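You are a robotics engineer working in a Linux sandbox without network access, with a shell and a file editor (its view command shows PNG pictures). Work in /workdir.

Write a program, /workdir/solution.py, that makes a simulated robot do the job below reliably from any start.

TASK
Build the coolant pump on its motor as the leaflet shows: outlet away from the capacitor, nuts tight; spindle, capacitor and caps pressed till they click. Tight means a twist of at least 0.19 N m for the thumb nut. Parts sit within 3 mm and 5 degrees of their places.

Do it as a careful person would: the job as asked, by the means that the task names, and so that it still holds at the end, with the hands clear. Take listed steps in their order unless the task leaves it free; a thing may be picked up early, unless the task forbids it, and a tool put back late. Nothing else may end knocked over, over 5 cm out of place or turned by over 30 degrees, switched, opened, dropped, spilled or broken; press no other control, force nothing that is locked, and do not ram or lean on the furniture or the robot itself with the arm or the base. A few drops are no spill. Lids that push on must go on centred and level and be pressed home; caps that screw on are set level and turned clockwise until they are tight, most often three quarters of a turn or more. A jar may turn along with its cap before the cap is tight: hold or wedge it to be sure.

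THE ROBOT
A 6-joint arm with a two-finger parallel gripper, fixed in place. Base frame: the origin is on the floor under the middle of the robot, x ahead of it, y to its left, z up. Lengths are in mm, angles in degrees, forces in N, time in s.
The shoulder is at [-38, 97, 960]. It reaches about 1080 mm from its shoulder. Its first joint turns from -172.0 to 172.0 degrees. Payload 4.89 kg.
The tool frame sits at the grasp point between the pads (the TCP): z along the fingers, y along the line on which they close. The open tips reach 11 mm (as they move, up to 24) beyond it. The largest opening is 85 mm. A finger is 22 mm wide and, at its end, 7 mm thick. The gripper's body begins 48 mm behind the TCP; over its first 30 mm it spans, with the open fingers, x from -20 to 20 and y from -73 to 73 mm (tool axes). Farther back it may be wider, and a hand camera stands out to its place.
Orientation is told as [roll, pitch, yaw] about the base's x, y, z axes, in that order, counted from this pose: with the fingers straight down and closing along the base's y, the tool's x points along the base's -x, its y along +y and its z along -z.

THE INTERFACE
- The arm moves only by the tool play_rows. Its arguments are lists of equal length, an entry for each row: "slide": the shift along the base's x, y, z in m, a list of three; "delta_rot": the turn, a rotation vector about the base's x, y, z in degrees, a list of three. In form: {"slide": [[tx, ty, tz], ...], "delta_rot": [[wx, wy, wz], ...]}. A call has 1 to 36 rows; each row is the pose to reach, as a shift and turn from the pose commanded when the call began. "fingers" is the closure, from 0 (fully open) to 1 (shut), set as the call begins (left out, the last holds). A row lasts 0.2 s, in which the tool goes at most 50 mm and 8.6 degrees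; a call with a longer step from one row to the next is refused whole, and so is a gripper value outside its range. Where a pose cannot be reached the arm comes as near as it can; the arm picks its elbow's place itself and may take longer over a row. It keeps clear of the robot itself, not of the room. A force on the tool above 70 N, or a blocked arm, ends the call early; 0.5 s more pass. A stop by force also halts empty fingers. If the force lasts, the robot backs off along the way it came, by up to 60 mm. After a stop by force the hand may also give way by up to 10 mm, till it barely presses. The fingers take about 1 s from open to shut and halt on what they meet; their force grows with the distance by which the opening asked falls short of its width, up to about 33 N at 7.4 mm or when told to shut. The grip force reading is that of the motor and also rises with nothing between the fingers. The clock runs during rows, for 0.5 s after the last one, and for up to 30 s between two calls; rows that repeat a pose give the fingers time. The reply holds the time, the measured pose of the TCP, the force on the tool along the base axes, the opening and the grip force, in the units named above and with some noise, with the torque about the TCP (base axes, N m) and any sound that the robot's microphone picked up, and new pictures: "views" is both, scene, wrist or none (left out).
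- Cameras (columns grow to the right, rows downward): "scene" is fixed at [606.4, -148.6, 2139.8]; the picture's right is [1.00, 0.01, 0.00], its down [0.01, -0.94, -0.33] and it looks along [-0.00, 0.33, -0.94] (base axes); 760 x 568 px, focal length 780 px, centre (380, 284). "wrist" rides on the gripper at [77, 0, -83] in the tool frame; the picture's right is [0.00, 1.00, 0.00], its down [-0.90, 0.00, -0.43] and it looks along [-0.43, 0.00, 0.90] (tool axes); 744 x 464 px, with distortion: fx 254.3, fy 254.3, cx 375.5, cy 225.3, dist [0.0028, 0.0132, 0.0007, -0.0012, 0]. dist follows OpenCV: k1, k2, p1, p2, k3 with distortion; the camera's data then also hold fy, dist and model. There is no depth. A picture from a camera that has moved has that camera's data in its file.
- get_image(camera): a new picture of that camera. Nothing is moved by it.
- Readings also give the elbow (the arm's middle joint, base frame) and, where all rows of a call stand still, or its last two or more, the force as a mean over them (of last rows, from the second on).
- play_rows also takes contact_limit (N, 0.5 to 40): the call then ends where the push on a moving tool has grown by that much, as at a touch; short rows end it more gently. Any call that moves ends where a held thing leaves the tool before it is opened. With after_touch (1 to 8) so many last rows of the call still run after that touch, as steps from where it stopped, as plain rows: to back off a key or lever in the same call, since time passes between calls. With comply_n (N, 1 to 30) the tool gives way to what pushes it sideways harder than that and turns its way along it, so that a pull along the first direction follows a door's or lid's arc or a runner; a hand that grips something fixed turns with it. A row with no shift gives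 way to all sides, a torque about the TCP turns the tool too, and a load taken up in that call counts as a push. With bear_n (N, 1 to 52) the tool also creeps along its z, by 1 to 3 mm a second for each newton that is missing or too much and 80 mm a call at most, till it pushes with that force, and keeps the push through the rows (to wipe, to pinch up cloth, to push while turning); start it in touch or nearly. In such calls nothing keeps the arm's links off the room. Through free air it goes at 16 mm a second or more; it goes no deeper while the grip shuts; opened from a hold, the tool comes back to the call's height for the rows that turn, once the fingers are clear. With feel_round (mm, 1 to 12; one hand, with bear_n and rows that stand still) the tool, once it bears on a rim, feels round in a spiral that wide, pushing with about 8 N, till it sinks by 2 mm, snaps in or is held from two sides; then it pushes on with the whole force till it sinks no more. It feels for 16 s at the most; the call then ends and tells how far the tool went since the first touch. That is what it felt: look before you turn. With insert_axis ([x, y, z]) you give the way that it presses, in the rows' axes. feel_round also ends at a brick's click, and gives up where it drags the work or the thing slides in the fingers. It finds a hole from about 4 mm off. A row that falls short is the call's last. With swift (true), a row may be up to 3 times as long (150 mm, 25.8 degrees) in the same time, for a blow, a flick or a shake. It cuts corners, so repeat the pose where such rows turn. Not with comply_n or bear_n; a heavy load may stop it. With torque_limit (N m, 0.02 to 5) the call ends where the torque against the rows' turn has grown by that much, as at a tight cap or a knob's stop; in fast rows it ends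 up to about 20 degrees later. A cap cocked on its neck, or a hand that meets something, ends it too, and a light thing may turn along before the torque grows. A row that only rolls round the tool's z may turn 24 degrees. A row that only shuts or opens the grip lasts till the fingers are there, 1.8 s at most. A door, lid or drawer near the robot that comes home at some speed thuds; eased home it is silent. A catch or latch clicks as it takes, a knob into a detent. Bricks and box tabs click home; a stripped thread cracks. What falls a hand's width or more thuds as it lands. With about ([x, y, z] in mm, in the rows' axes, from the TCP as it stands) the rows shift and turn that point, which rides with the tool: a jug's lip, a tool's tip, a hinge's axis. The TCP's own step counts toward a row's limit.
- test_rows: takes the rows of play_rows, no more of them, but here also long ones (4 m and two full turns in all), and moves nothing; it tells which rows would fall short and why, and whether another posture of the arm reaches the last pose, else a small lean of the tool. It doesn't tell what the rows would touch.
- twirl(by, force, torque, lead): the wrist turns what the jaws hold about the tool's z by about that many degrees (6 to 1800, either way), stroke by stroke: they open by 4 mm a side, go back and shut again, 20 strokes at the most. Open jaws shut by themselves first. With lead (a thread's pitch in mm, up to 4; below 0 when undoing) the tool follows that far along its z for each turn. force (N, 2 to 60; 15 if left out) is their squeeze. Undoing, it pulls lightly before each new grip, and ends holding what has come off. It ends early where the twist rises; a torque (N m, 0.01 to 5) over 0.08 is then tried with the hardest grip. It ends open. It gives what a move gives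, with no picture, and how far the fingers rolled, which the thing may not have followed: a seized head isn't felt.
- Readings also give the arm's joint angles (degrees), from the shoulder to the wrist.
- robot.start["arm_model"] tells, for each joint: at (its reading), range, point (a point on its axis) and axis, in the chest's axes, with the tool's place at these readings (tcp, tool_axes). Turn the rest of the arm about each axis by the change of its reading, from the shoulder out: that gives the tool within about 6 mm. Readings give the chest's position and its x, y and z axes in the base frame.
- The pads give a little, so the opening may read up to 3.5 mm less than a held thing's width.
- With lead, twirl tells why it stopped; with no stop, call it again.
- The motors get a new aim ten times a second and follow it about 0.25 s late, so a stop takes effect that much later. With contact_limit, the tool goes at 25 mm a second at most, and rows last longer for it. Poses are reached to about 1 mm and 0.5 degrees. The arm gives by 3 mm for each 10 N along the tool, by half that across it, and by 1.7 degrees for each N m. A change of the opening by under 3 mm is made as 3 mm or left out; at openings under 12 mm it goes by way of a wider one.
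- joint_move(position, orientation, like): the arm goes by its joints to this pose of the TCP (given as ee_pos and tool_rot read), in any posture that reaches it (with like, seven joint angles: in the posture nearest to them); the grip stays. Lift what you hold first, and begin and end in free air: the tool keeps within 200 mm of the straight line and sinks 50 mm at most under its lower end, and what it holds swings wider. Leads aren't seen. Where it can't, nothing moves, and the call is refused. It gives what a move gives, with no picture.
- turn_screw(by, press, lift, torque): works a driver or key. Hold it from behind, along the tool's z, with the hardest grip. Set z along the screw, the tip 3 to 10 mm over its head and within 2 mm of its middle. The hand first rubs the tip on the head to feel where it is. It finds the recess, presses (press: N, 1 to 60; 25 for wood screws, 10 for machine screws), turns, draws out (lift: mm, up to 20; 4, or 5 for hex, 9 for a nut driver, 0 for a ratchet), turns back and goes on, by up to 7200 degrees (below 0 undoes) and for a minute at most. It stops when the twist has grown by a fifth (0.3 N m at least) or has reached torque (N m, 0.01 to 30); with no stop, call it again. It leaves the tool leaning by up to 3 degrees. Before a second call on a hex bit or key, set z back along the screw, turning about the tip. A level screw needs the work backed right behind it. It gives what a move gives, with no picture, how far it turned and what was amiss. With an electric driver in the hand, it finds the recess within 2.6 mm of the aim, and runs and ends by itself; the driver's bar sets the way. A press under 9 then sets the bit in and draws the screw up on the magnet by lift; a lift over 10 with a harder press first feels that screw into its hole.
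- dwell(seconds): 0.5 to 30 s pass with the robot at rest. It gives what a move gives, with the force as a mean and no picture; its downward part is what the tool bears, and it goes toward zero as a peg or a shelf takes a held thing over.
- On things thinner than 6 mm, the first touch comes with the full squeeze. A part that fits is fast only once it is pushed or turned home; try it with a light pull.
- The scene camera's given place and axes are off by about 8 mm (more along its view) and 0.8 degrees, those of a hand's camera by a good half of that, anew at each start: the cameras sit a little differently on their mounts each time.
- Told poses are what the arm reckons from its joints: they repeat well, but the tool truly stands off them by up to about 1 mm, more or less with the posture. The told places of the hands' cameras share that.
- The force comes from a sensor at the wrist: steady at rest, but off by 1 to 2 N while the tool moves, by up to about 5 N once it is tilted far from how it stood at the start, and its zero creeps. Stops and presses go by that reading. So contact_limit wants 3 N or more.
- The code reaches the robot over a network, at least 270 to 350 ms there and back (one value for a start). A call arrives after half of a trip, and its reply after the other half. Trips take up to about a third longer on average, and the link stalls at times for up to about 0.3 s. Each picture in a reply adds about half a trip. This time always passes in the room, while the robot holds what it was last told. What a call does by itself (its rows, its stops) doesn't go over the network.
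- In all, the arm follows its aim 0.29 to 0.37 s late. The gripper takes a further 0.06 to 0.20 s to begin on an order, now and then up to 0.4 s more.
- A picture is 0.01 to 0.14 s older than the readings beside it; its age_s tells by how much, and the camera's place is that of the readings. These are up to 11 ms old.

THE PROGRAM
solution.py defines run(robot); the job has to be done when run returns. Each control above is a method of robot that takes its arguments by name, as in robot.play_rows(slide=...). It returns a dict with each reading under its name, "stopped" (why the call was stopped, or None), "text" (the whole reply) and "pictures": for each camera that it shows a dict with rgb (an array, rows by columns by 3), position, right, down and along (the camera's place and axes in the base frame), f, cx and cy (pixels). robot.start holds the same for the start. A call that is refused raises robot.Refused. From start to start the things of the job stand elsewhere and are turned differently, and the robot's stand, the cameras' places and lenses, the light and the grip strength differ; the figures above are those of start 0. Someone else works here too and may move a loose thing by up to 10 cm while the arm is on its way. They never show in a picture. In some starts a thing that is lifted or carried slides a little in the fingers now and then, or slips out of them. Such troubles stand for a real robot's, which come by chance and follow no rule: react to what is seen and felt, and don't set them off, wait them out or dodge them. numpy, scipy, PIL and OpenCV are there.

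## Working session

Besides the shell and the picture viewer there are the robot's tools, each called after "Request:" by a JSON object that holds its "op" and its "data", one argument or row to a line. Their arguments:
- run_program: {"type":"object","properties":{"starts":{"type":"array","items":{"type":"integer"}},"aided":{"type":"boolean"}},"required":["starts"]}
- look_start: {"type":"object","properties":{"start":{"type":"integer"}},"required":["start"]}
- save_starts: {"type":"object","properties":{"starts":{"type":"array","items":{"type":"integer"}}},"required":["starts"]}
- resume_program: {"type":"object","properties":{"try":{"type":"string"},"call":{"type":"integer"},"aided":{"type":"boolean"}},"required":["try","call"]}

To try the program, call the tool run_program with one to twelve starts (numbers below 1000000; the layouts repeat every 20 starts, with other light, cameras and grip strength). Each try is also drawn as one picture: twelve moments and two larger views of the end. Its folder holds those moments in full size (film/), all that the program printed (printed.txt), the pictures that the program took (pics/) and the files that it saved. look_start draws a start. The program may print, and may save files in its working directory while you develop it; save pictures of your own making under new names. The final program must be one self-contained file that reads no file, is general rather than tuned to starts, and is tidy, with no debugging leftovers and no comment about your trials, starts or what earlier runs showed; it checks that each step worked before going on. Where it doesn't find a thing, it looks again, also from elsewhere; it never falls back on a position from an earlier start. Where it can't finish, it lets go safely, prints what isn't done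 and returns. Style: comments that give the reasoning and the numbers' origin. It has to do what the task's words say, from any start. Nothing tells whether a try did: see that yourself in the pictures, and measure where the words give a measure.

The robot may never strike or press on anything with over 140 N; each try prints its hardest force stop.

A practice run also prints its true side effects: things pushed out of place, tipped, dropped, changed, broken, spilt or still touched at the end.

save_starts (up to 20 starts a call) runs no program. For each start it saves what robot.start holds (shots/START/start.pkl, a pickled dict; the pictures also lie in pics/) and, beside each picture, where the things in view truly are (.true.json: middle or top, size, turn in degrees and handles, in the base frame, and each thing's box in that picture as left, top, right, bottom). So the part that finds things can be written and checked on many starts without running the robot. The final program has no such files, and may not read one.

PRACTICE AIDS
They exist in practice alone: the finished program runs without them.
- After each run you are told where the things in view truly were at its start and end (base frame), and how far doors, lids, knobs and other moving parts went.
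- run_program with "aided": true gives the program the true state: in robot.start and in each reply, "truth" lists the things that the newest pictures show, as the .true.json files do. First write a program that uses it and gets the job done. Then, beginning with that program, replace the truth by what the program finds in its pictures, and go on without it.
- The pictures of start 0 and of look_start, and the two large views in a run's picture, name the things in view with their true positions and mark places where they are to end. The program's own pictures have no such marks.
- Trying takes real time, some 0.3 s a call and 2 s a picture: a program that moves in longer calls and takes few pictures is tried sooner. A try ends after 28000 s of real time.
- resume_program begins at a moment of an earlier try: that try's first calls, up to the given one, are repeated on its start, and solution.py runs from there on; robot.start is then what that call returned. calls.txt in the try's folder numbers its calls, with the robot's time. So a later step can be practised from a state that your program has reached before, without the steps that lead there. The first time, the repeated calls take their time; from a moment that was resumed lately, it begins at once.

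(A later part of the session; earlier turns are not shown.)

```bash
cd /workdir; ls; wc -l src/*.py
```

```text
__pycache__
all_truth.txt
build.py
core.py
dev
pics
runs
shots
solution.py
src
start0
t0.py
t1.py
v
    9 src/a_head.py
  188 src/b_geom.py
  127 src/c_shapes.py
  303 src/d_vision.py
  274 src/e_bench.py
  199 src/f_arm.py
  168 src/g_scout.py
 1268 total
```

```bash
cd /workdir; cat src/a_head.py src/b_geom.py src/c_shapes.py
```

```text
import functools
import itertools

import cv2
import numpy as np
from scipy import ndimage
from scipy.spatial.transform import Rotation


# ---------------------------------------------------------------------------
# Poses (4 x 4 matrices, mm) and solids
# ---------------------------------------------------------------------------

X, Y, Z = np.eye(3)


def unit(v):
    v = np.asarray(v, float)
    return v / np.maximum(np.linalg.norm(v, axis=-1, keepdims=True), 1e-12)


def norm(v):
    return float(np.linalg.norm(v))


def pose(rotation, place):
    T = np.eye(4)
    T[:3, :3], T[:3, 3] = rotation, place
    return T


def shift(x=0.0, y=0.0, z=0.0):
    return pose(np.eye(3), (x, y, z))


def turn(vector):
    """Turn about the origin by a rotation vector in degrees."""
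    return pose(cv2.Rodrigues(np.radians(np.array(vector, float)))[0], 0)


def inverse(T):
    return pose(T[:3, :3].T, -T[:3, :3].T @ T[:3, 3])


def apply(T, points):
    return np.asarray(points, float) @ T[:3, :3].T + T[:3, 3]


def turn_between(A, B):
    """Rotation vector (degrees, outer frame) that turns pose A into pose B."""
    return Rotation.from_matrix(B[:3, :3] @ A[:3, :3].T).as_rotvec(degrees=True)


def angle(a, b):
    return float(np.degrees(np.arccos(np.clip(unit(a) @ unit(b), -1, 1))))


def heading(v):
    return float(np.degrees(np.arctan2(v[1], v[0])))


def level(degrees):
    """The level unit vector of that heading."""
    return np.array([np.cos(np.radians(degrees)), np.sin(np.radians(degrees)), 0.0])


def wrap(degrees):
    return (degrees + 180.0) % 360.0 - 180.0


def lean(T):
    """Angle between a part's axis and the vertical."""
    return angle(T[:3, 2], Z)


def swing(a, b):
    """The shortest turn that takes direction a to direction b."""
    return turn(unit(np.cross(a, b)) * angle(a, b))


def along(axis, place):
    """A pose at that place whose z is the given axis."""
    z = unit(axis)
    x = unit(np.cross(Y if abs(z[1]) < 0.9 else X, z))
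    return pose(np.c_[x, np.cross(z, x), z], place)


def moved(T, vector):
    return shift(*vector) @ T


def blend(A, B, k):
    """The pose at fraction k of the straight way from A to B."""
    return pose(turn(k * turn_between(A, B))[:3, :3] @ A[:3, :3], A[:3, 3] + k * (B[:3, 3] - A[:3, 3]))


class Ring:
    """A cylinder along z, hollow if it has a bore. drawn says which of its edges show in a picture:
    T and B the outer rim at top and bottom, t and b the bore's, S the sides."""

    def __init__(self, radius, z0, z1, bore=0.0, at=(0.0, 0.0), drawn="TBSt"):
        self.radius, self.z0, self.z1, self.bore, self.drawn = radius, z0, z1, bore, drawn
        self.at = np.array(at, float)

    def shifted(self, x, y, z):
        return Ring(self.radius, self.z0 + z, self.z1 + z, self.bore, self.at + (x, y), self.drawn)

    def distance(self, P):
        r = np.hypot(P[:, 0] - self.at[0], P[:, 1] - self.at[1])
        dr = np.maximum(r - self.radius, self.bore - r) if self.bore else r - self.radius
        dz = np.maximum(self.z0 - P[:, 2], P[:, 2] - self.z1)
        return np.hypot(np.maximum(dr, 0), np.maximum(dz, 0)) + np.minimum(np.maximum(dr, dz), 0)

    def hides(self, P, eye, skin=0.15):
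        """Which lines from the points to the eye pass through it? The skin spares its own edges."""
        d, o = eye - P, P[:, :2] - self.at
        dz = np.where(np.abs(d[:, 2]) < 1e-9, 1e-9, d[:, 2])
        ta, tb = (self.z0 + skin - P[:, 2]) / dz, (self.z1 - skin - P[:, 2]) / dz
        t0, t1 = np.maximum(np.minimum(ta, tb), 0), np.minimum(np.maximum(ta, tb), 1)
        a, b, c = (d[:, :2] ** 2).sum(1) + 1e-9, (o * d[:, :2]).sum(1), (o ** 2).sum(1)
        nearest, first, last = (a * t * t + 2 * b * t + c for t in (np.clip(-b / a, t0, t1), t0, t1))
        inside = np.maximum(first, last) < (self.bore + skin) ** 2
        return (t0 < t1) & (nearest < (self.radius - skin) ** 2) & ~inside

    def circle(self, radius, z, count):
        a = (np.arange(count) + 0.5) * 2 * np.pi / count
        c, s = np.cos(a), np.sin(a)
        return np.c_[self.at[0] + radius * c, self.at[1] + radius * s, np.full(count, z)], np.c_[-s, c, 0 * a]

    def edges(self, eye, pitch):
        """Points on its edges as seen from the eye, with their tangents."""
        rims = {"T": (self.radius, self.z1), "B": (self.radius, self.z0),
                "t": (self.bore, self.z1), "b": (self.bore, self.z0)}
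        out = [self.circle(r, z, max(12, int(2 * np.pi * r / pitch)))
               for key, (r, z) in rims.items() if key in self.drawn and r]
        e = eye[:2] - self.at
        if "S" in self.drawn and norm(e) > self.radius * 1.2:
            count = max(1, int((self.z1 - self.z0) / pitch))
            z = self.z0 + (np.arange(count) + 0.5) / count * (self.z1 - self.z0)
            for side in (-1, 1):
                a = np.arctan2(e[1], e[0]) + side * np.arccos(self.radius / norm(e))
                xy = self.at + self.radius * np.array([np.cos(a), np.sin(a)])
                out.append((np.c_[np.tile(xy, (count, 1)), z], np.tile(Z, (count, 1))))
        return out

    def corners(self):
        return np.vstack([self.circle(self.radius, z, 20)[0] for z in (self.z0, self.z1)])


class Box:
    """A box along the axes. If drawn, the four edges of its top show in a picture."""

    def __init__(self, low, high, drawn=False):
        self.low, self.high, self.drawn = np.minimum(low, high) * 1.0, np.maximum(low, high) * 1.0, drawn

    def shifted(self, x, y, z):
        return Box(self.low + (x, y, z), self.high + (x, y, z), self.drawn)

    def distance(self, P):
        d = np.maximum(self.low - P, P - self.high)
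        return np.linalg.norm(np.maximum(d, 0), axis=1) + np.minimum(d.max(1), 0)

    def hides(self, P, eye, skin=0.15):
        d = eye - P
        d = np.where(np.abs(d) < 1e-9, 1e-9, d)
        ta, tb = (self.low + skin - P) / d, (self.high - skin - P) / d
        return np.maximum(np.minimum(ta, tb).max(1), 0) < np.minimum(np.maximum(ta, tb).min(1), 1)

    def edges(self, eye, pitch):
        top = self.corners()[[1, 3, 7, 5]]
        out = []
        for a, b in zip(top, np.roll(top, 1, 0)) if self.drawn else ():
            count = max(1, int(norm(b - a) / pitch / 2))
            out.append((a + np.outer((np.arange(count) + 0.5) / count, b - a), np.tile(unit(b - a), (count, 1))))
        return out

    def corners(self):
        return np.array(list(itertools.product(*zip(self.low, self.high))))

    def skin(self, pitch):
        """Points all over its faces."""
        axes = [np.linspace(a, b, int(np.ceil((b - a) / pitch)) + 1) for a, b in zip(self.low, self.high)]
        P = np.stack(np.meshgrid(*axes), -1).reshape(-1, 3)
        return P[self.distance(P) > -1e-6]


def distance_to(solids, T, P):
    """Distance of each point from the solids, which stand at pose T."""
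    local = apply(inverse(T), P)
    return np.min([s.distance(local) for s in solids], 0)


def hidden_by(solids, T, P, eye):
    local, eye = apply(inverse(T), P), apply(inverse(T), eye)
    return np.any([s.hides(local, eye) for s in solids], 0)


# ---------------------------------------------------------------------------
# The shapes of things, measured from close pictures (mm; origin at the middle of the foot, z up)
# ---------------------------------------------------------------------------

BENCH = 740.0        # nominal height of the bench; the motor's pictures refine it
BOARD = 10.0         # thickness of the two parts boards
FLANGE = 104.0       # the motor's flange, over the bench
STUD_TOP = 153.0
STUDS = [(35.36 * a, 35.36 * b) for a, b in ((1, 1), (-1, -1), (1, -1), (-1, 1))]   # crosswise, on a 100 mm circle
SOCKET_X = -86.0     # the capacitor's socket, from the motor's axis; the outlet is to point the other way
SOCKET_TOP = 93.0
OUTLET_X = 70.0      # the casing's outlet, from its axis
LUG_TOP = 40.0
PORT_TOP = 73.0


MAT, GREY, DARK, YELLOW, RED = range(5)      # classes of colour


class Shape:
    """A kind of thing. A part is taken by the width grip, anywhere between the two heights of band; from straight
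    above, the fingertips go down to the height tips. A ring that is pinched by its wall has that wall at offset."""

    def __init__(self, name, solids, colour=None, grip=0.0, band=(0, 0), tips=0.0, offset=0.0, is_round=True):
        self.name, self.solids, self.colour, self.is_round = name, solids, colour, is_round
        self.grip, self.band, self.tips, self.offset = grip, band, tips, offset
        self.hull = np.vstack([s.corners() for s in solids])
        self.height = self.hull[:, 2].max()
        self.middle = np.array([0, 0, self.height / 2])
        self.radius = np.linalg.norm(self.hull - self.middle, axis=1).max()
        self.pitch = float(np.clip(self.radius / 14, 1.0, 6.0))      # spacing of the points along its edges


CAN = Shape("magnet can", [Ring(17.7, 0, 30, 16, drawn="BS"), Ring(16, 0, 2, drawn=""), Ring(29, 30, 36, 15.9),
                           Ring(25.2, 36, 39.8, 22.1, drawn="Tt"), Ring(9.2, 2, 7.5, 4.8, drawn="Tt")],
            YELLOW, grip=58, band=(30, 36), tips=31.0)
SPINDLE = Shape("spindle", [Ring(3, 0, 6, drawn=""), Ring(5.5, 6, 9, drawn="T"), Ring(3, 9, 56.5, drawn="TS")],
                GREY, grip=6, band=(46, 56), tips=42.0)
WASHER = Shape("thrust washer", [Ring(9, 0, 3, 3.8)], RED, grip=18, band=(0, 3), tips=-0.5)
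IMPELLER = Shape("impeller", [Ring(14.5, 0, 27, 3, drawn="BSb"), Ring(21.1, 27, 29, 3, drawn="B"),
                              Ring(8.6, 29, 36.3, 3, drawn="Tt")], GREY, grip=42, band=(27, 33), tips=26.5)
SEAL = Shape("seal", [Ring(29, 1.2, 2.3, 25.4, drawn="Tt")], RED, grip=5.6, band=(0, 3.5), tips=-1.5, offset=26.3)
CASING = Shape("casing", [Ring(37, 0, 38), Ring(10.3, 38, 73, drawn="TS"), Box((0, -8, 12), (OUTLET_X, 8, 28)),
                          Ring(10.3, 12.5, 73, at=(OUTLET_X, 0))] + [Ring(9.4, 0, LUG_TOP, 3.35, at) for at in STUDS],
               DARK, grip=20.6, band=(52, 73), tips=46.0, is_round=False)
NUT = Shape("thumb nut", [Ring(12.5, 5.3, 15, 2.85), Ring(6.7, 0, 5.3, 2.85, drawn="BSb")],
            YELLOW, grip=25, band=(5.3, 15), tips=6.0)
CAP = Shape("port cap", [Ring(14, 0, 13.5, 11, drawn="BSb"), Ring(14, 13.5, 15.7, drawn="TS")],
            YELLOW, grip=28, band=(0, 15.7), tips=3.0)
# The black band lies nearer to the capacitor's top, as the leaflet draws it.
CAPACITOR = Shape("capacitor", [Ring(12.4, 0.6, 28.3, drawn="BS"), Ring(12.4, 28.3, 40, drawn="TBS"),
                                Ring(12.4, 40, 57.2, drawn="TS")], GREY, grip=25, band=(30, 52), tips=36.0)

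MOTOR = Shape("motor", [Ring(60, 94, FLANGE, 20.2, drawn="TBt"), Ring(41, 8, 93.5, 18.8, drawn="t"),
                        Box((-105, -74.7, 0), (75, 74.7, 8), True), Box((-110, -22, 40), (-40, 22, 76.2), True),
                        Ring(17.5, 76.2, SOCKET_TOP, 13.9, (SOCKET_X, 0), "Tt")]
              + [Ring(2.8, FLANGE, STUD_TOP, at=at, drawn="S") for at in STUDS], is_round=False)

# The board with the small parts: two cups, the seal's bridge, a pin and three posts.
WASHER_POSTS, SPINDLE_POST, SEAL_BRIDGE = [(60, -75), (0, -75)], (60, -15), (-45, 60)
KIT_BOARD = Shape("parts board", [Box((-100, -110, 0), (100, 110, BOARD), True), Ring(22, BOARD, 42, 18.5, (50, 60)),
                                  Ring(16.5, BOARD, 20, 13.3, (-65, -50)), Ring(2.5, BOARD, 20, at=(-5, -10), drawn=""),
                                  Box((-82, 52, BOARD), (-8, 68, 20), True), Ring(11.5, 20, 24, at=SEAL_BRIDGE, drawn="T")]
                  + [Ring(6.5, BOARD, 19.5, at=at, drawn="") for at in WASHER_POSTS + [SPINDLE_POST]], is_round=False)
STOCK = ([(WASHER, (*at, 19.7)) for at in WASHER_POSTS]
         + [(SPINDLE, (*SPINDLE_POST, 13.8)), (SEAL, (*SEAL_BRIDGE, 20))])
BARE_BOARD = Shape("second board", [Box((-110, -120, 0), (110, 120, BOARD), True)]
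                   + [Ring(3, BOARD, 17, at=at, drawn="") for at in ((-75, -85), (-20, -85), (-75, -30), (-20, -30))],
                   is_round=False)
# The leaflet is an A3 sheet that leans back by 28 degrees; steps of 30 mm stand for the slope.
LEAFLET = Shape("leaflet", [Box((-225, z * np.tan(np.radians(28)), z), (225, 195, z + 30)) for z in range(0, 270, 30)]
                + [Box((-212, -0.5, -1), (212, 0.5, 0.5), True)],
                is_round=False)


PALM = Box((-20, -73, -110), (20, 73, -48))


def fingertip(width):
    """How far the tips reach beyond the TCP: the fingers swing on 57.5 mm links, from 11 mm when open to 24."""
    return 11.0 + np.sqrt(57.5 ** 2 - (width / 2 - 5.5) ** 2) - 44.0


def fingers(width):
    """Pad, back and knuckle of both fingers, in the tool frame."""
    tip, w = fingertip(width), width / 2
    return [box for s in (-1, 1) for box in (Box((-11, s * w, tip - 38), (11, s * (w + 7.5), tip)),
                                             Box((-8, s * w, tip - 38), (8, s * (w + 14), tip - 7)),
                                             Box((-19, s * w, tip - 64), (19, s * (w + 34), tip - 37)))]


@functools.lru_cache(maxsize=None)
def hand_points(width):
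    """Points over the hand, and the room to leave round each: none at the pads, more on the rougher outline."""
    side = 64 + width / 8
    body = [Box((-20, -side, -110), (20, side, -48)),
            Box((62, -16, -135), (99, 16, -76)),          # the camera with its bracket
            Box((-57, -19, -125), (-30, 19, -88))]        # the box across from it
    boxes = zip(fingers(width) + body, (3.5, 6, 7) * 2 + (8,) * 3, (0, 1, 3) * 2 + (4,) * 3)
    points = [(box.skin(pitch), room) for box, pitch, room in boxes]
    return np.vstack([p for p, _ in points]), np.concatenate([np.full(len(p), room) for p, room in points])


class Thing:
    """A shape at a pose. doubt (mm) is how far off that pose may be, and is kept clear round it."""

    def __init__(self, shape, T, doubt=0.0):
        self.shape, self.pose, self.doubt = shape, T, doubt
        self.share = self.evidence = 0.0        # how well it fitted the pictures

    @property
    def middle(self):
        return apply(self.pose, self.shape.middle)

    def distance(self, P):
        return distance_to(self.shape.solids, self.pose, P) - self.doubt

    def hides(self, P, eye):
        return hidden_by(self.shape.solids, self.pose, P, eye)

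    def may_hide(self, centre, radius, eye):
        """A quick test by bounding balls: can it be in the way to anything in that ball?"""
        way = eye - centre
        nearest = centre + way * np.clip((self.middle - centre) @ way / (way @ way), 0, 1)
        return norm(nearest - self.middle) < self.shape.radius + radius
```

```bash
cd /workdir; cat src/d_vision.py
```

```text
# ---------------------------------------------------------------------------
# Pictures and the fitting of shapes to them
# ---------------------------------------------------------------------------

# The wrist camera's nominal pose in the tool frame (x right, y down, z along its view).
NOMINAL_MOUNT = shift(77, 0, -83) @ turn(-25.5 * Y) @ turn(90 * Z)
MAT_COLOUR = np.array([83.5, 100.0, 75.5])      # the bench's mat, when the boards look neutral grey
PLAIN_EDGE = 0.12                               # change of brightness per pixel at which an edge counts half


class Lens:
    """The wrist camera. Its mount is some 5 mm off the told one, so all views share one that is refined."""

    def __init__(self, picture):
        self.matrix = np.array([[picture["f"], 0, picture["cx"] - 0.5],
                                [0, picture.get("fy", picture["f"]), picture["cy"] - 0.5], [0, 0, 1]])
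        self.size = picture["rgb"].shape[1::-1]
        self.straight = cv2.initUndistortRectifyMap(self.matrix, np.array(picture.get("dist", np.zeros(5)), float),
                                                    None, self.matrix, self.size, cv2.CV_32FC1)
        self.frame = grown(cv2.remap(np.ones(self.size[::-1], np.uint8), *self.straight, cv2.INTER_NEAREST), -4)
        self.mount = NOMINAL_MOUNT.copy()
        self.gains = np.ones(3, np.float32)

    def balance(self, views):
        """Take the colour cast out by the green mat, which is the commonest greenish colour."""
        rgb = np.vstack([view.image[::4, ::4].reshape(-1, 3) for view in views]) + 2
        green = np.log(rgb[:, 1] ** 2 / (rgb[:, 0] * rgb[:, 2]))
        counts, bins = np.histogram(green, np.arange(0.18, 1.0, 0.02))
        commonest = bins[np.argmax(ndimage.gaussian_filter1d(counts * 1.0, 2))] + 0.01
        self.gains = (MAT_COLOUR / np.median(rgb[np.abs(green - commonest) < 0.06], 0)).astype(np.float32)


def sample(image, pixels):
    """The image's values at an (n, m, 2) array of pixels."""
    pixels = np.asarray(pixels, np.float32)
    return cv2.remap(image, pixels[..., 0], pixels[..., 1], cv2.INTER_LINEAR, borderMode=cv2.BORDER_REPLICATE)


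def grown(mask, pixels):
    """The mask widened by so many pixels, or narrowed if that is below 0."""
    disc = cv2.getStructuringElement(cv2.MORPH_ELLIPSE, (2 * abs(pixels) + 1,) * 2)
    return (cv2.dilate if pixels > 0 else cv2.erode)(mask.astype(np.uint8), disc, borderValue=0) > 0


def filled(size, pixels):
    """The mask of the pixels' convex hull."""
    mask = np.zeros(size, np.uint8)
    if len(pixels):
        cv2.fillConvexPoly(mask, cv2.convexHull(np.clip(pixels, -3e4, 3e4).round().astype(np.int32)), 1)
    return mask > 0


def oriented_edges(image):
    """For eight directions, how near each pixel is to a plain edge across that direction (0 to 1)."""
    gx, gy = (cv2.Sobel(image, -1, *order, scale=1 / 8) for order in ((1, 0), (0, 1)))
    xx, xy, yy = (cv2.transform(product, np.ones((1, 3))) for product in (gx * gx, gx * gy, gy * gy))
    square = xx + yy + 1e-6
    contrast = square / (cv2.transform(image, np.ones((1, 3)) / 3) + 25) ** 2
    strength = contrast / (contrast + PLAIN_EDGE ** 2)
    maps = []
    for a in np.arange(8) * np.pi / 8:
        c, s = float(np.cos(a)), float(np.sin(a))
        across = xx * c * c + 2 * xy * c * s + yy * s * s
        before, after = (cv2.warpAffine(across, np.array([[1, 0, k * c], [0, 1, k * s]]), across.shape[::-1])
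                         for k in (-1, 1))
        ridge = strength * np.square(np.square(across / square)) * (across >= np.maximum(before, after))
        maps.append(cv2.GaussianBlur(cv2.dilate(ridge, np.ones((3, 3))), (0, 0), 0.9))
    return np.minimum(np.array(maps) * 1.1, 1)


def direction_bins(normals):
    return np.rint(np.arctan2(normals[:, 1], normals[:, 0]) / np.pi * 8).astype(int) % 8


class View:
    """One wrist picture, freed of its distortion, with the pose of the tool that took it."""

    def __init__(self, reply, lens):
        picture = reply["pictures"]["wrist"]
        self.lens, self.hand = lens, fingers(float(reply["gripper_width"])) + [PALM]
        self.held = None        # the part in the hand, where it hides things
        # The picture's axes are told more finely than tool_rot is.
        axes = Rotation.from_matrix(np.c_[picture["right"], picture["down"], picture["along"]]).as_matrix()
        self.tool = pose(axes @ NOMINAL_MOUNT[:3, :3].T, reply["ee_pos"])
        smooth = cv2.GaussianBlur(picture["rgb"].astype(np.float32), (0, 0), 0.7)
        self.image = cv2.remap(smooth, *lens.straight, cv2.INTER_CUBIC, borderMode=cv2.BORDER_REPLICATE).clip(0, 255)

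    @property
    def camera(self):
        return self.tool @ self.lens.mount

    @property
    def eye(self):
        return self.camera[:3, 3]

    def project(self, P):
        P = apply(inverse(self.camera), P) @ self.lens.matrix.T
        return P[..., :2] / np.maximum(P[..., 2:], 1.0)

    def shows(self, P):
        """Which points lie in the picture and not behind the hand?"""
        u, v = self.project(P).clip(0, np.array(self.lens.size) - 1).astype(int).T
        shown = self.lens.frame[v, u] & ~hidden_by(self.hand, self.tool, P, self.eye)
        return shown & ~self.held.hides(P, self.eye) if self.held else shown

    def outline(self, solids, T):
        """The pixels that the solids cover."""
        mask = np.zeros(self.lens.frame.shape, bool)
        for solid in solids:
            P = apply(T, solid.corners())
            if apply(inverse(self.camera), P)[:, 2].max() > 0:
                mask |= filled(mask.shape, self.project(P))
        return mask

    def free(self, others=()):
        """The pixels in which neither the hand nor one of the other things is seen."""
        mask = self.lens.frame & ~grown(self.outline(self.hand, self.tool), 12)
        for other in [*others, *filter(None, [self.held])]:
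            mask &= ~grown(self.outline(other.shape.solids, other.pose), 3)
        return mask

    def edge_maps(self):
        return (oriented_edges(self.image) * 255).astype(np.uint8)

    def colours(self):
        """The class of each pixel. As logarithms, red over green and green over blue are -0.16 and 0.25 on the mat,
        0 and 0 on grey, 0.2 and 0.4 or more on brass and yellow, 0.5 or more and 0.15 on the red parts. The 12
        that is added keeps the grain of black things from counting as colour."""
        rgb = cv2.GaussianBlur(self.image, (0, 0), 0.8) * self.lens.gains
        r, g, b = np.moveaxis(np.log(rgb + 12), 2, 0)
        classes = np.where(rgb[..., 1] < 50, DARK, GREY).astype(np.uint8)
        classes[(r - g < -0.07) & (g - b > 0.11) & (rgb[..., 1] > 28)] = MAT
        classes[(r - b > 0.27) & (r - g > 0.03) & (rgb[..., 0] > 35)] = YELLOW
        classes[(r - g > 0.27) & (r - g > 1.3 * (g - b)) & (rgb[..., 0] > 40)] = RED
        return classes


class Plan:
    """A square of the bench seen from above, in cells; its rows run along y."""

    def __init__(self, centre, half, cell):
        self.cell, self.count = cell, 2 * int(np.ceil(half / cell)) + 1
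        self.corner = np.array(centre[:2], float) - cell * (self.count // 2)
        self.xy = self.corner + cell * np.moveaxis(np.mgrid[:self.count, :self.count][::-1], 0, 2)

    def lay(self, view, image, z):
        """A picture of that view, laid on the level plane at that height."""
        plane = np.array([[self.cell, 0, self.corner[0]], [0, self.cell, self.corner[1]], [0, 0, z], [0, 0, 1]])
        homography = view.lens.matrix @ inverse(view.camera)[:3] @ plane
        return cv2.warpPerspective(image.astype(np.float32), homography, (self.count,) * 2,
                                   flags=cv2.INTER_LINEAR | cv2.WARP_INVERSE_MAP)

    def weight(self, view, mask, z):
        """How much the view tells of each cell: nothing off the mask or lower than 30 degrees over the plane."""
        steep = (view.eye[2] - z) / np.hypot(np.linalg.norm(self.xy - view.eye[:2], axis=2), view.eye[2] - z)
        ahead = (self.xy - view.eye[:2]) @ view.camera[:2, 2] + (z - view.eye[2]) * view.camera[2, 2] > 0
        return ((self.lay(view, mask, z) > 0.99) * ahead * (steep > 0.5) * steep ** 3).astype(np.float32)


def visible_edges(solids, T, view, pitch, others=()):
    """Points on the edges of the solids that the view shows (their own frame), and the normals in the picture."""
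    eye = apply(inverse(T), view.eye)
    pieces = [piece for s in solids for piece in s.edges(eye, pitch)]
    P, tangent = np.vstack([p for p, _ in pieces]), np.vstack([t for _, t in pieces])
    world = apply(T, P)
    keep = view.shows(world) & ~hidden_by(solids, T, world, view.eye)
    for other in others:
        if other.may_hide(T[:3, 3], np.linalg.norm(P, axis=1).max(), view.eye):
            keep &= ~other.hides(world, view.eye)
    P, tangent = P[keep], tangent[keep]
    way = unit(view.project(apply(T, P + 0.1 * tangent)) - view.project(apply(T, P)))
    return P, way[:, ::-1] * (1, -1)


def find_edges(view, pixels, normals, reach):
    """Along each normal, the offset of the likeliest edge within reach (pixels) and its strength (0 to 1)."""
    steps = np.arange(-np.ceil(reach * 2) - 2, np.ceil(reach * 2) + 3) * 0.5
    line = pixels[:, None] + steps[None, :, None] * normals[:, None]
    aside = (normals[:, ::-1] * (1, -1))[:, None]
    colour = sum(sample(view.image, line + k * aside) for k in (-1, 0, 1)) / 3
    slope = np.linalg.norm(colour[:, 2:] - colour[:, :-2], axis=2)
    # Contrast counts against brightness, so that edges on black parts count too; it saturates at a plain edge.
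    contrast = slope[:, 1:-1] / (colour[:, 2:-2].mean(2) + 25)
    peak = (slope[:, 1:-1] >= slope[:, :-2]) & (slope[:, 1:-1] > slope[:, 2:])
    strength = peak * contrast ** 2 / (contrast ** 2 + PLAIN_EDGE ** 2)
    best = np.argmax(strength * np.exp(-0.5 * (steps[2:-2] / (0.7 * reach)) ** 2), axis=1)
    rows = np.arange(len(best))
    before, at, after = (slope[rows, best + k] for k in (0, 1, 2))
    fine = np.clip(0.5 * (before - after) / np.minimum(before - 2 * at + after, -1e-6), -0.5, 0.5)
    return steps[best + 2] + 0.5 * fine, strength[rows, best]


def match(shape, T, views, others=()):
    """How well the shape's edges lie on edges of the pictures: the share that does, and the evidence (mm of edge
    found, less 0.4 of all that should show), which also tells a richer true pose from a plainer false one."""
    found = []
    for view in views:
        P, normals = visible_edges(shape.solids, T, view, shape.pitch, others)
        if len(P):
            offset, strength = find_edges(view, view.project(apply(T, P)), normals, 1.5)
            found.append(strength * np.exp(-0.5 * (offset / 0.8) ** 2))
    if sum(map(len, found)) < 8:
        return 0.0, -np.inf
    found = np.concatenate(found)
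    return float(found.mean()), float((found - 0.4).sum() * shape.pitch)


def refine(shape, T, views, spread, reaches=(4, 3, 2, 1.5, 1.5), frame=np.eye(3), others=(), calibrate=False):
    """Draw the shape's edges onto those of the pictures. spread tells how far the pose may be off: three shifts (mm)
    and three turns (degrees) along the axes of frame. With calibrate, the camera's mount is fitted as well."""
    spread = np.r_[np.maximum(spread, 1e-3), (5, 5, 5, 1, 1, 1) if calibrate else ()]
    total = np.zeros(len(spread))
    for reach in reaches:
        middle = apply(T, shape.middle)
        rows, offsets, strengths = [np.zeros((0, len(spread)))], [[]], [[]]
        for view in views:
            P, normals = visible_edges(shape.solids, T, view, shape.pitch, others)
            if not len(P):
                continue
            world = apply(T, P)
            pixels = view.project(world)
            offset, strength = find_edges(view, pixels, normals, reach)
            # Pixels along the normal for each mm that a point moves.
            gain = np.stack([((view.project(world + 0.01 * a) - pixels) * normals).sum(1) * 100 for a in (X, Y, Z)], 1)
            row = [gain @ frame, np.radians(np.cross(world - middle, gain)) @ frame]
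            if calibrate:
                axes = view.camera[:3, :3]
                row += [-gain @ axes, -np.radians(np.cross(world - view.eye, gain)) @ axes]
            rows.append(np.hstack(row))
            offsets.append(offset)
            strengths.append(strength)
        J, offset, strength = np.vstack(rows), np.concatenate(offsets), np.concatenate(strengths)
        step = np.zeros(len(spread))
        for _ in range(3):
            weight = strength / (1 + ((offset - J @ step) / (0.35 * reach)) ** 2)
            step = np.linalg.solve(J.T @ (J * weight[:, None]) + np.diag(spread ** -2),
                                   J.T @ (weight * offset) - total * spread ** -2)
        total += step
        T = shift(*(middle + frame @ step[:3])) @ turn(frame @ step[3:6]) @ shift(*-middle) @ T
        if calibrate:
            views[0].lens.mount = views[0].lens.mount @ shift(*step[6:9]) @ turn(step[9:])
    return T


def search(shape, poses, shifts, views, others=()):
    """For each pose, the shift at which its edges fit best. Gives (evidence, pose) pairs, the best first."""
    results = []
    for T in poses:
        middle, score = apply(T, shape.middle), np.zeros(len(shifts))
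        for view in views:
            P, normals = visible_edges(shape.solids, T, view, 2 * shape.pitch, others)
            maps = view.edge_maps
            # Small shifts move the whole outline alike.
            slid = (view.project(middle + shifts) - view.project(middle))[:, None] + view.project(apply(T, P))
            u, v = (np.clip(np.rint(slid[..., k]).astype(int), 0, maps.shape[2 - k] - 1) for k in (0, 1))
            score += maps[direction_bins(normals), v, u].sum(1) / 255 - 0.3 * len(P)
        results.append((score.max(), moved(T, shifts[score.argmax()])))
    return sorted(results, key=lambda r: -r[0])


def sweep(shape, views, masks, centre, half, yaws):
    """Look for a large thing that stands on the bench anywhere in a square. Its level rims are sought among the
    edges of the pictures, laid on the planes of those rims. Gives (evidence, pose) for each yaw, the best first."""
    cell = 4.0
    pieces = [piece for solid in shape.solids for piece in solid.edges(1e5 * Z, 4.0)]
    P, tangent = np.vstack([p for p, _ in pieces]), np.vstack([t for _, t in pieces])
    keep = (tangent[:, 2] == 0) & ~hidden_by(shape.solids, np.eye(4), P, 1e5 * Z)
    P, tangent = P[keep], tangent[keep]
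    border = int(np.linalg.norm(P[:, :2], axis=1).max() / cell) + 2
    plan = Plan(centre, half + border * cell, cell)
    planes = {}
    for z in [z for z in set(P[:, 2]) if np.mean(P[:, 2] == z) > 0.08]:
        edges, weights = 0, 0.05
        for view, mask in zip(views, masks):
            weight = plan.weight(view, mask, BENCH + z)
            if weight.any():
                smooth = cv2.GaussianBlur(view.image, (0, 0), 400 / (view.eye[2] - BENCH - z))
                edges = edges + (oriented_edges(plan.lay(view, smooth, BENCH + z)) - 0.3) * weight
                weights = weights + weight
        planes[z] = edges / weights + np.zeros((8, plan.count, plan.count), np.float32)
    results, inner = [], plan.count - 2 * border
    for yaw in yaws:
        R, score = turn(yaw * Z), np.zeros((inner, inner), np.float32)
        cells = np.rint(apply(R, P)[:, :2] / cell).astype(int) + border
        for (i, j), z, k in zip(cells, P[:, 2], direction_bins(np.cross(apply(R, tangent), Z))):
            if z in planes:
                score += planes[z][k, j:j + inner, i:i + inner]
        j, i = np.unravel_index(score.argmax(), score.shape)
        results.append((score[j, i], shift(*plan.xy[j + border, i + border], BENCH) @ R))
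    return sorted(results, key=lambda r: -r[0])


def grid(*ranges):
    """All combinations of the given x, y and z values."""
    return np.array(list(itertools.product(*ranges)), float)


def span(half, step):
    return np.arange(-np.ceil(half / step), np.ceil(half / step) + 1) * step
```

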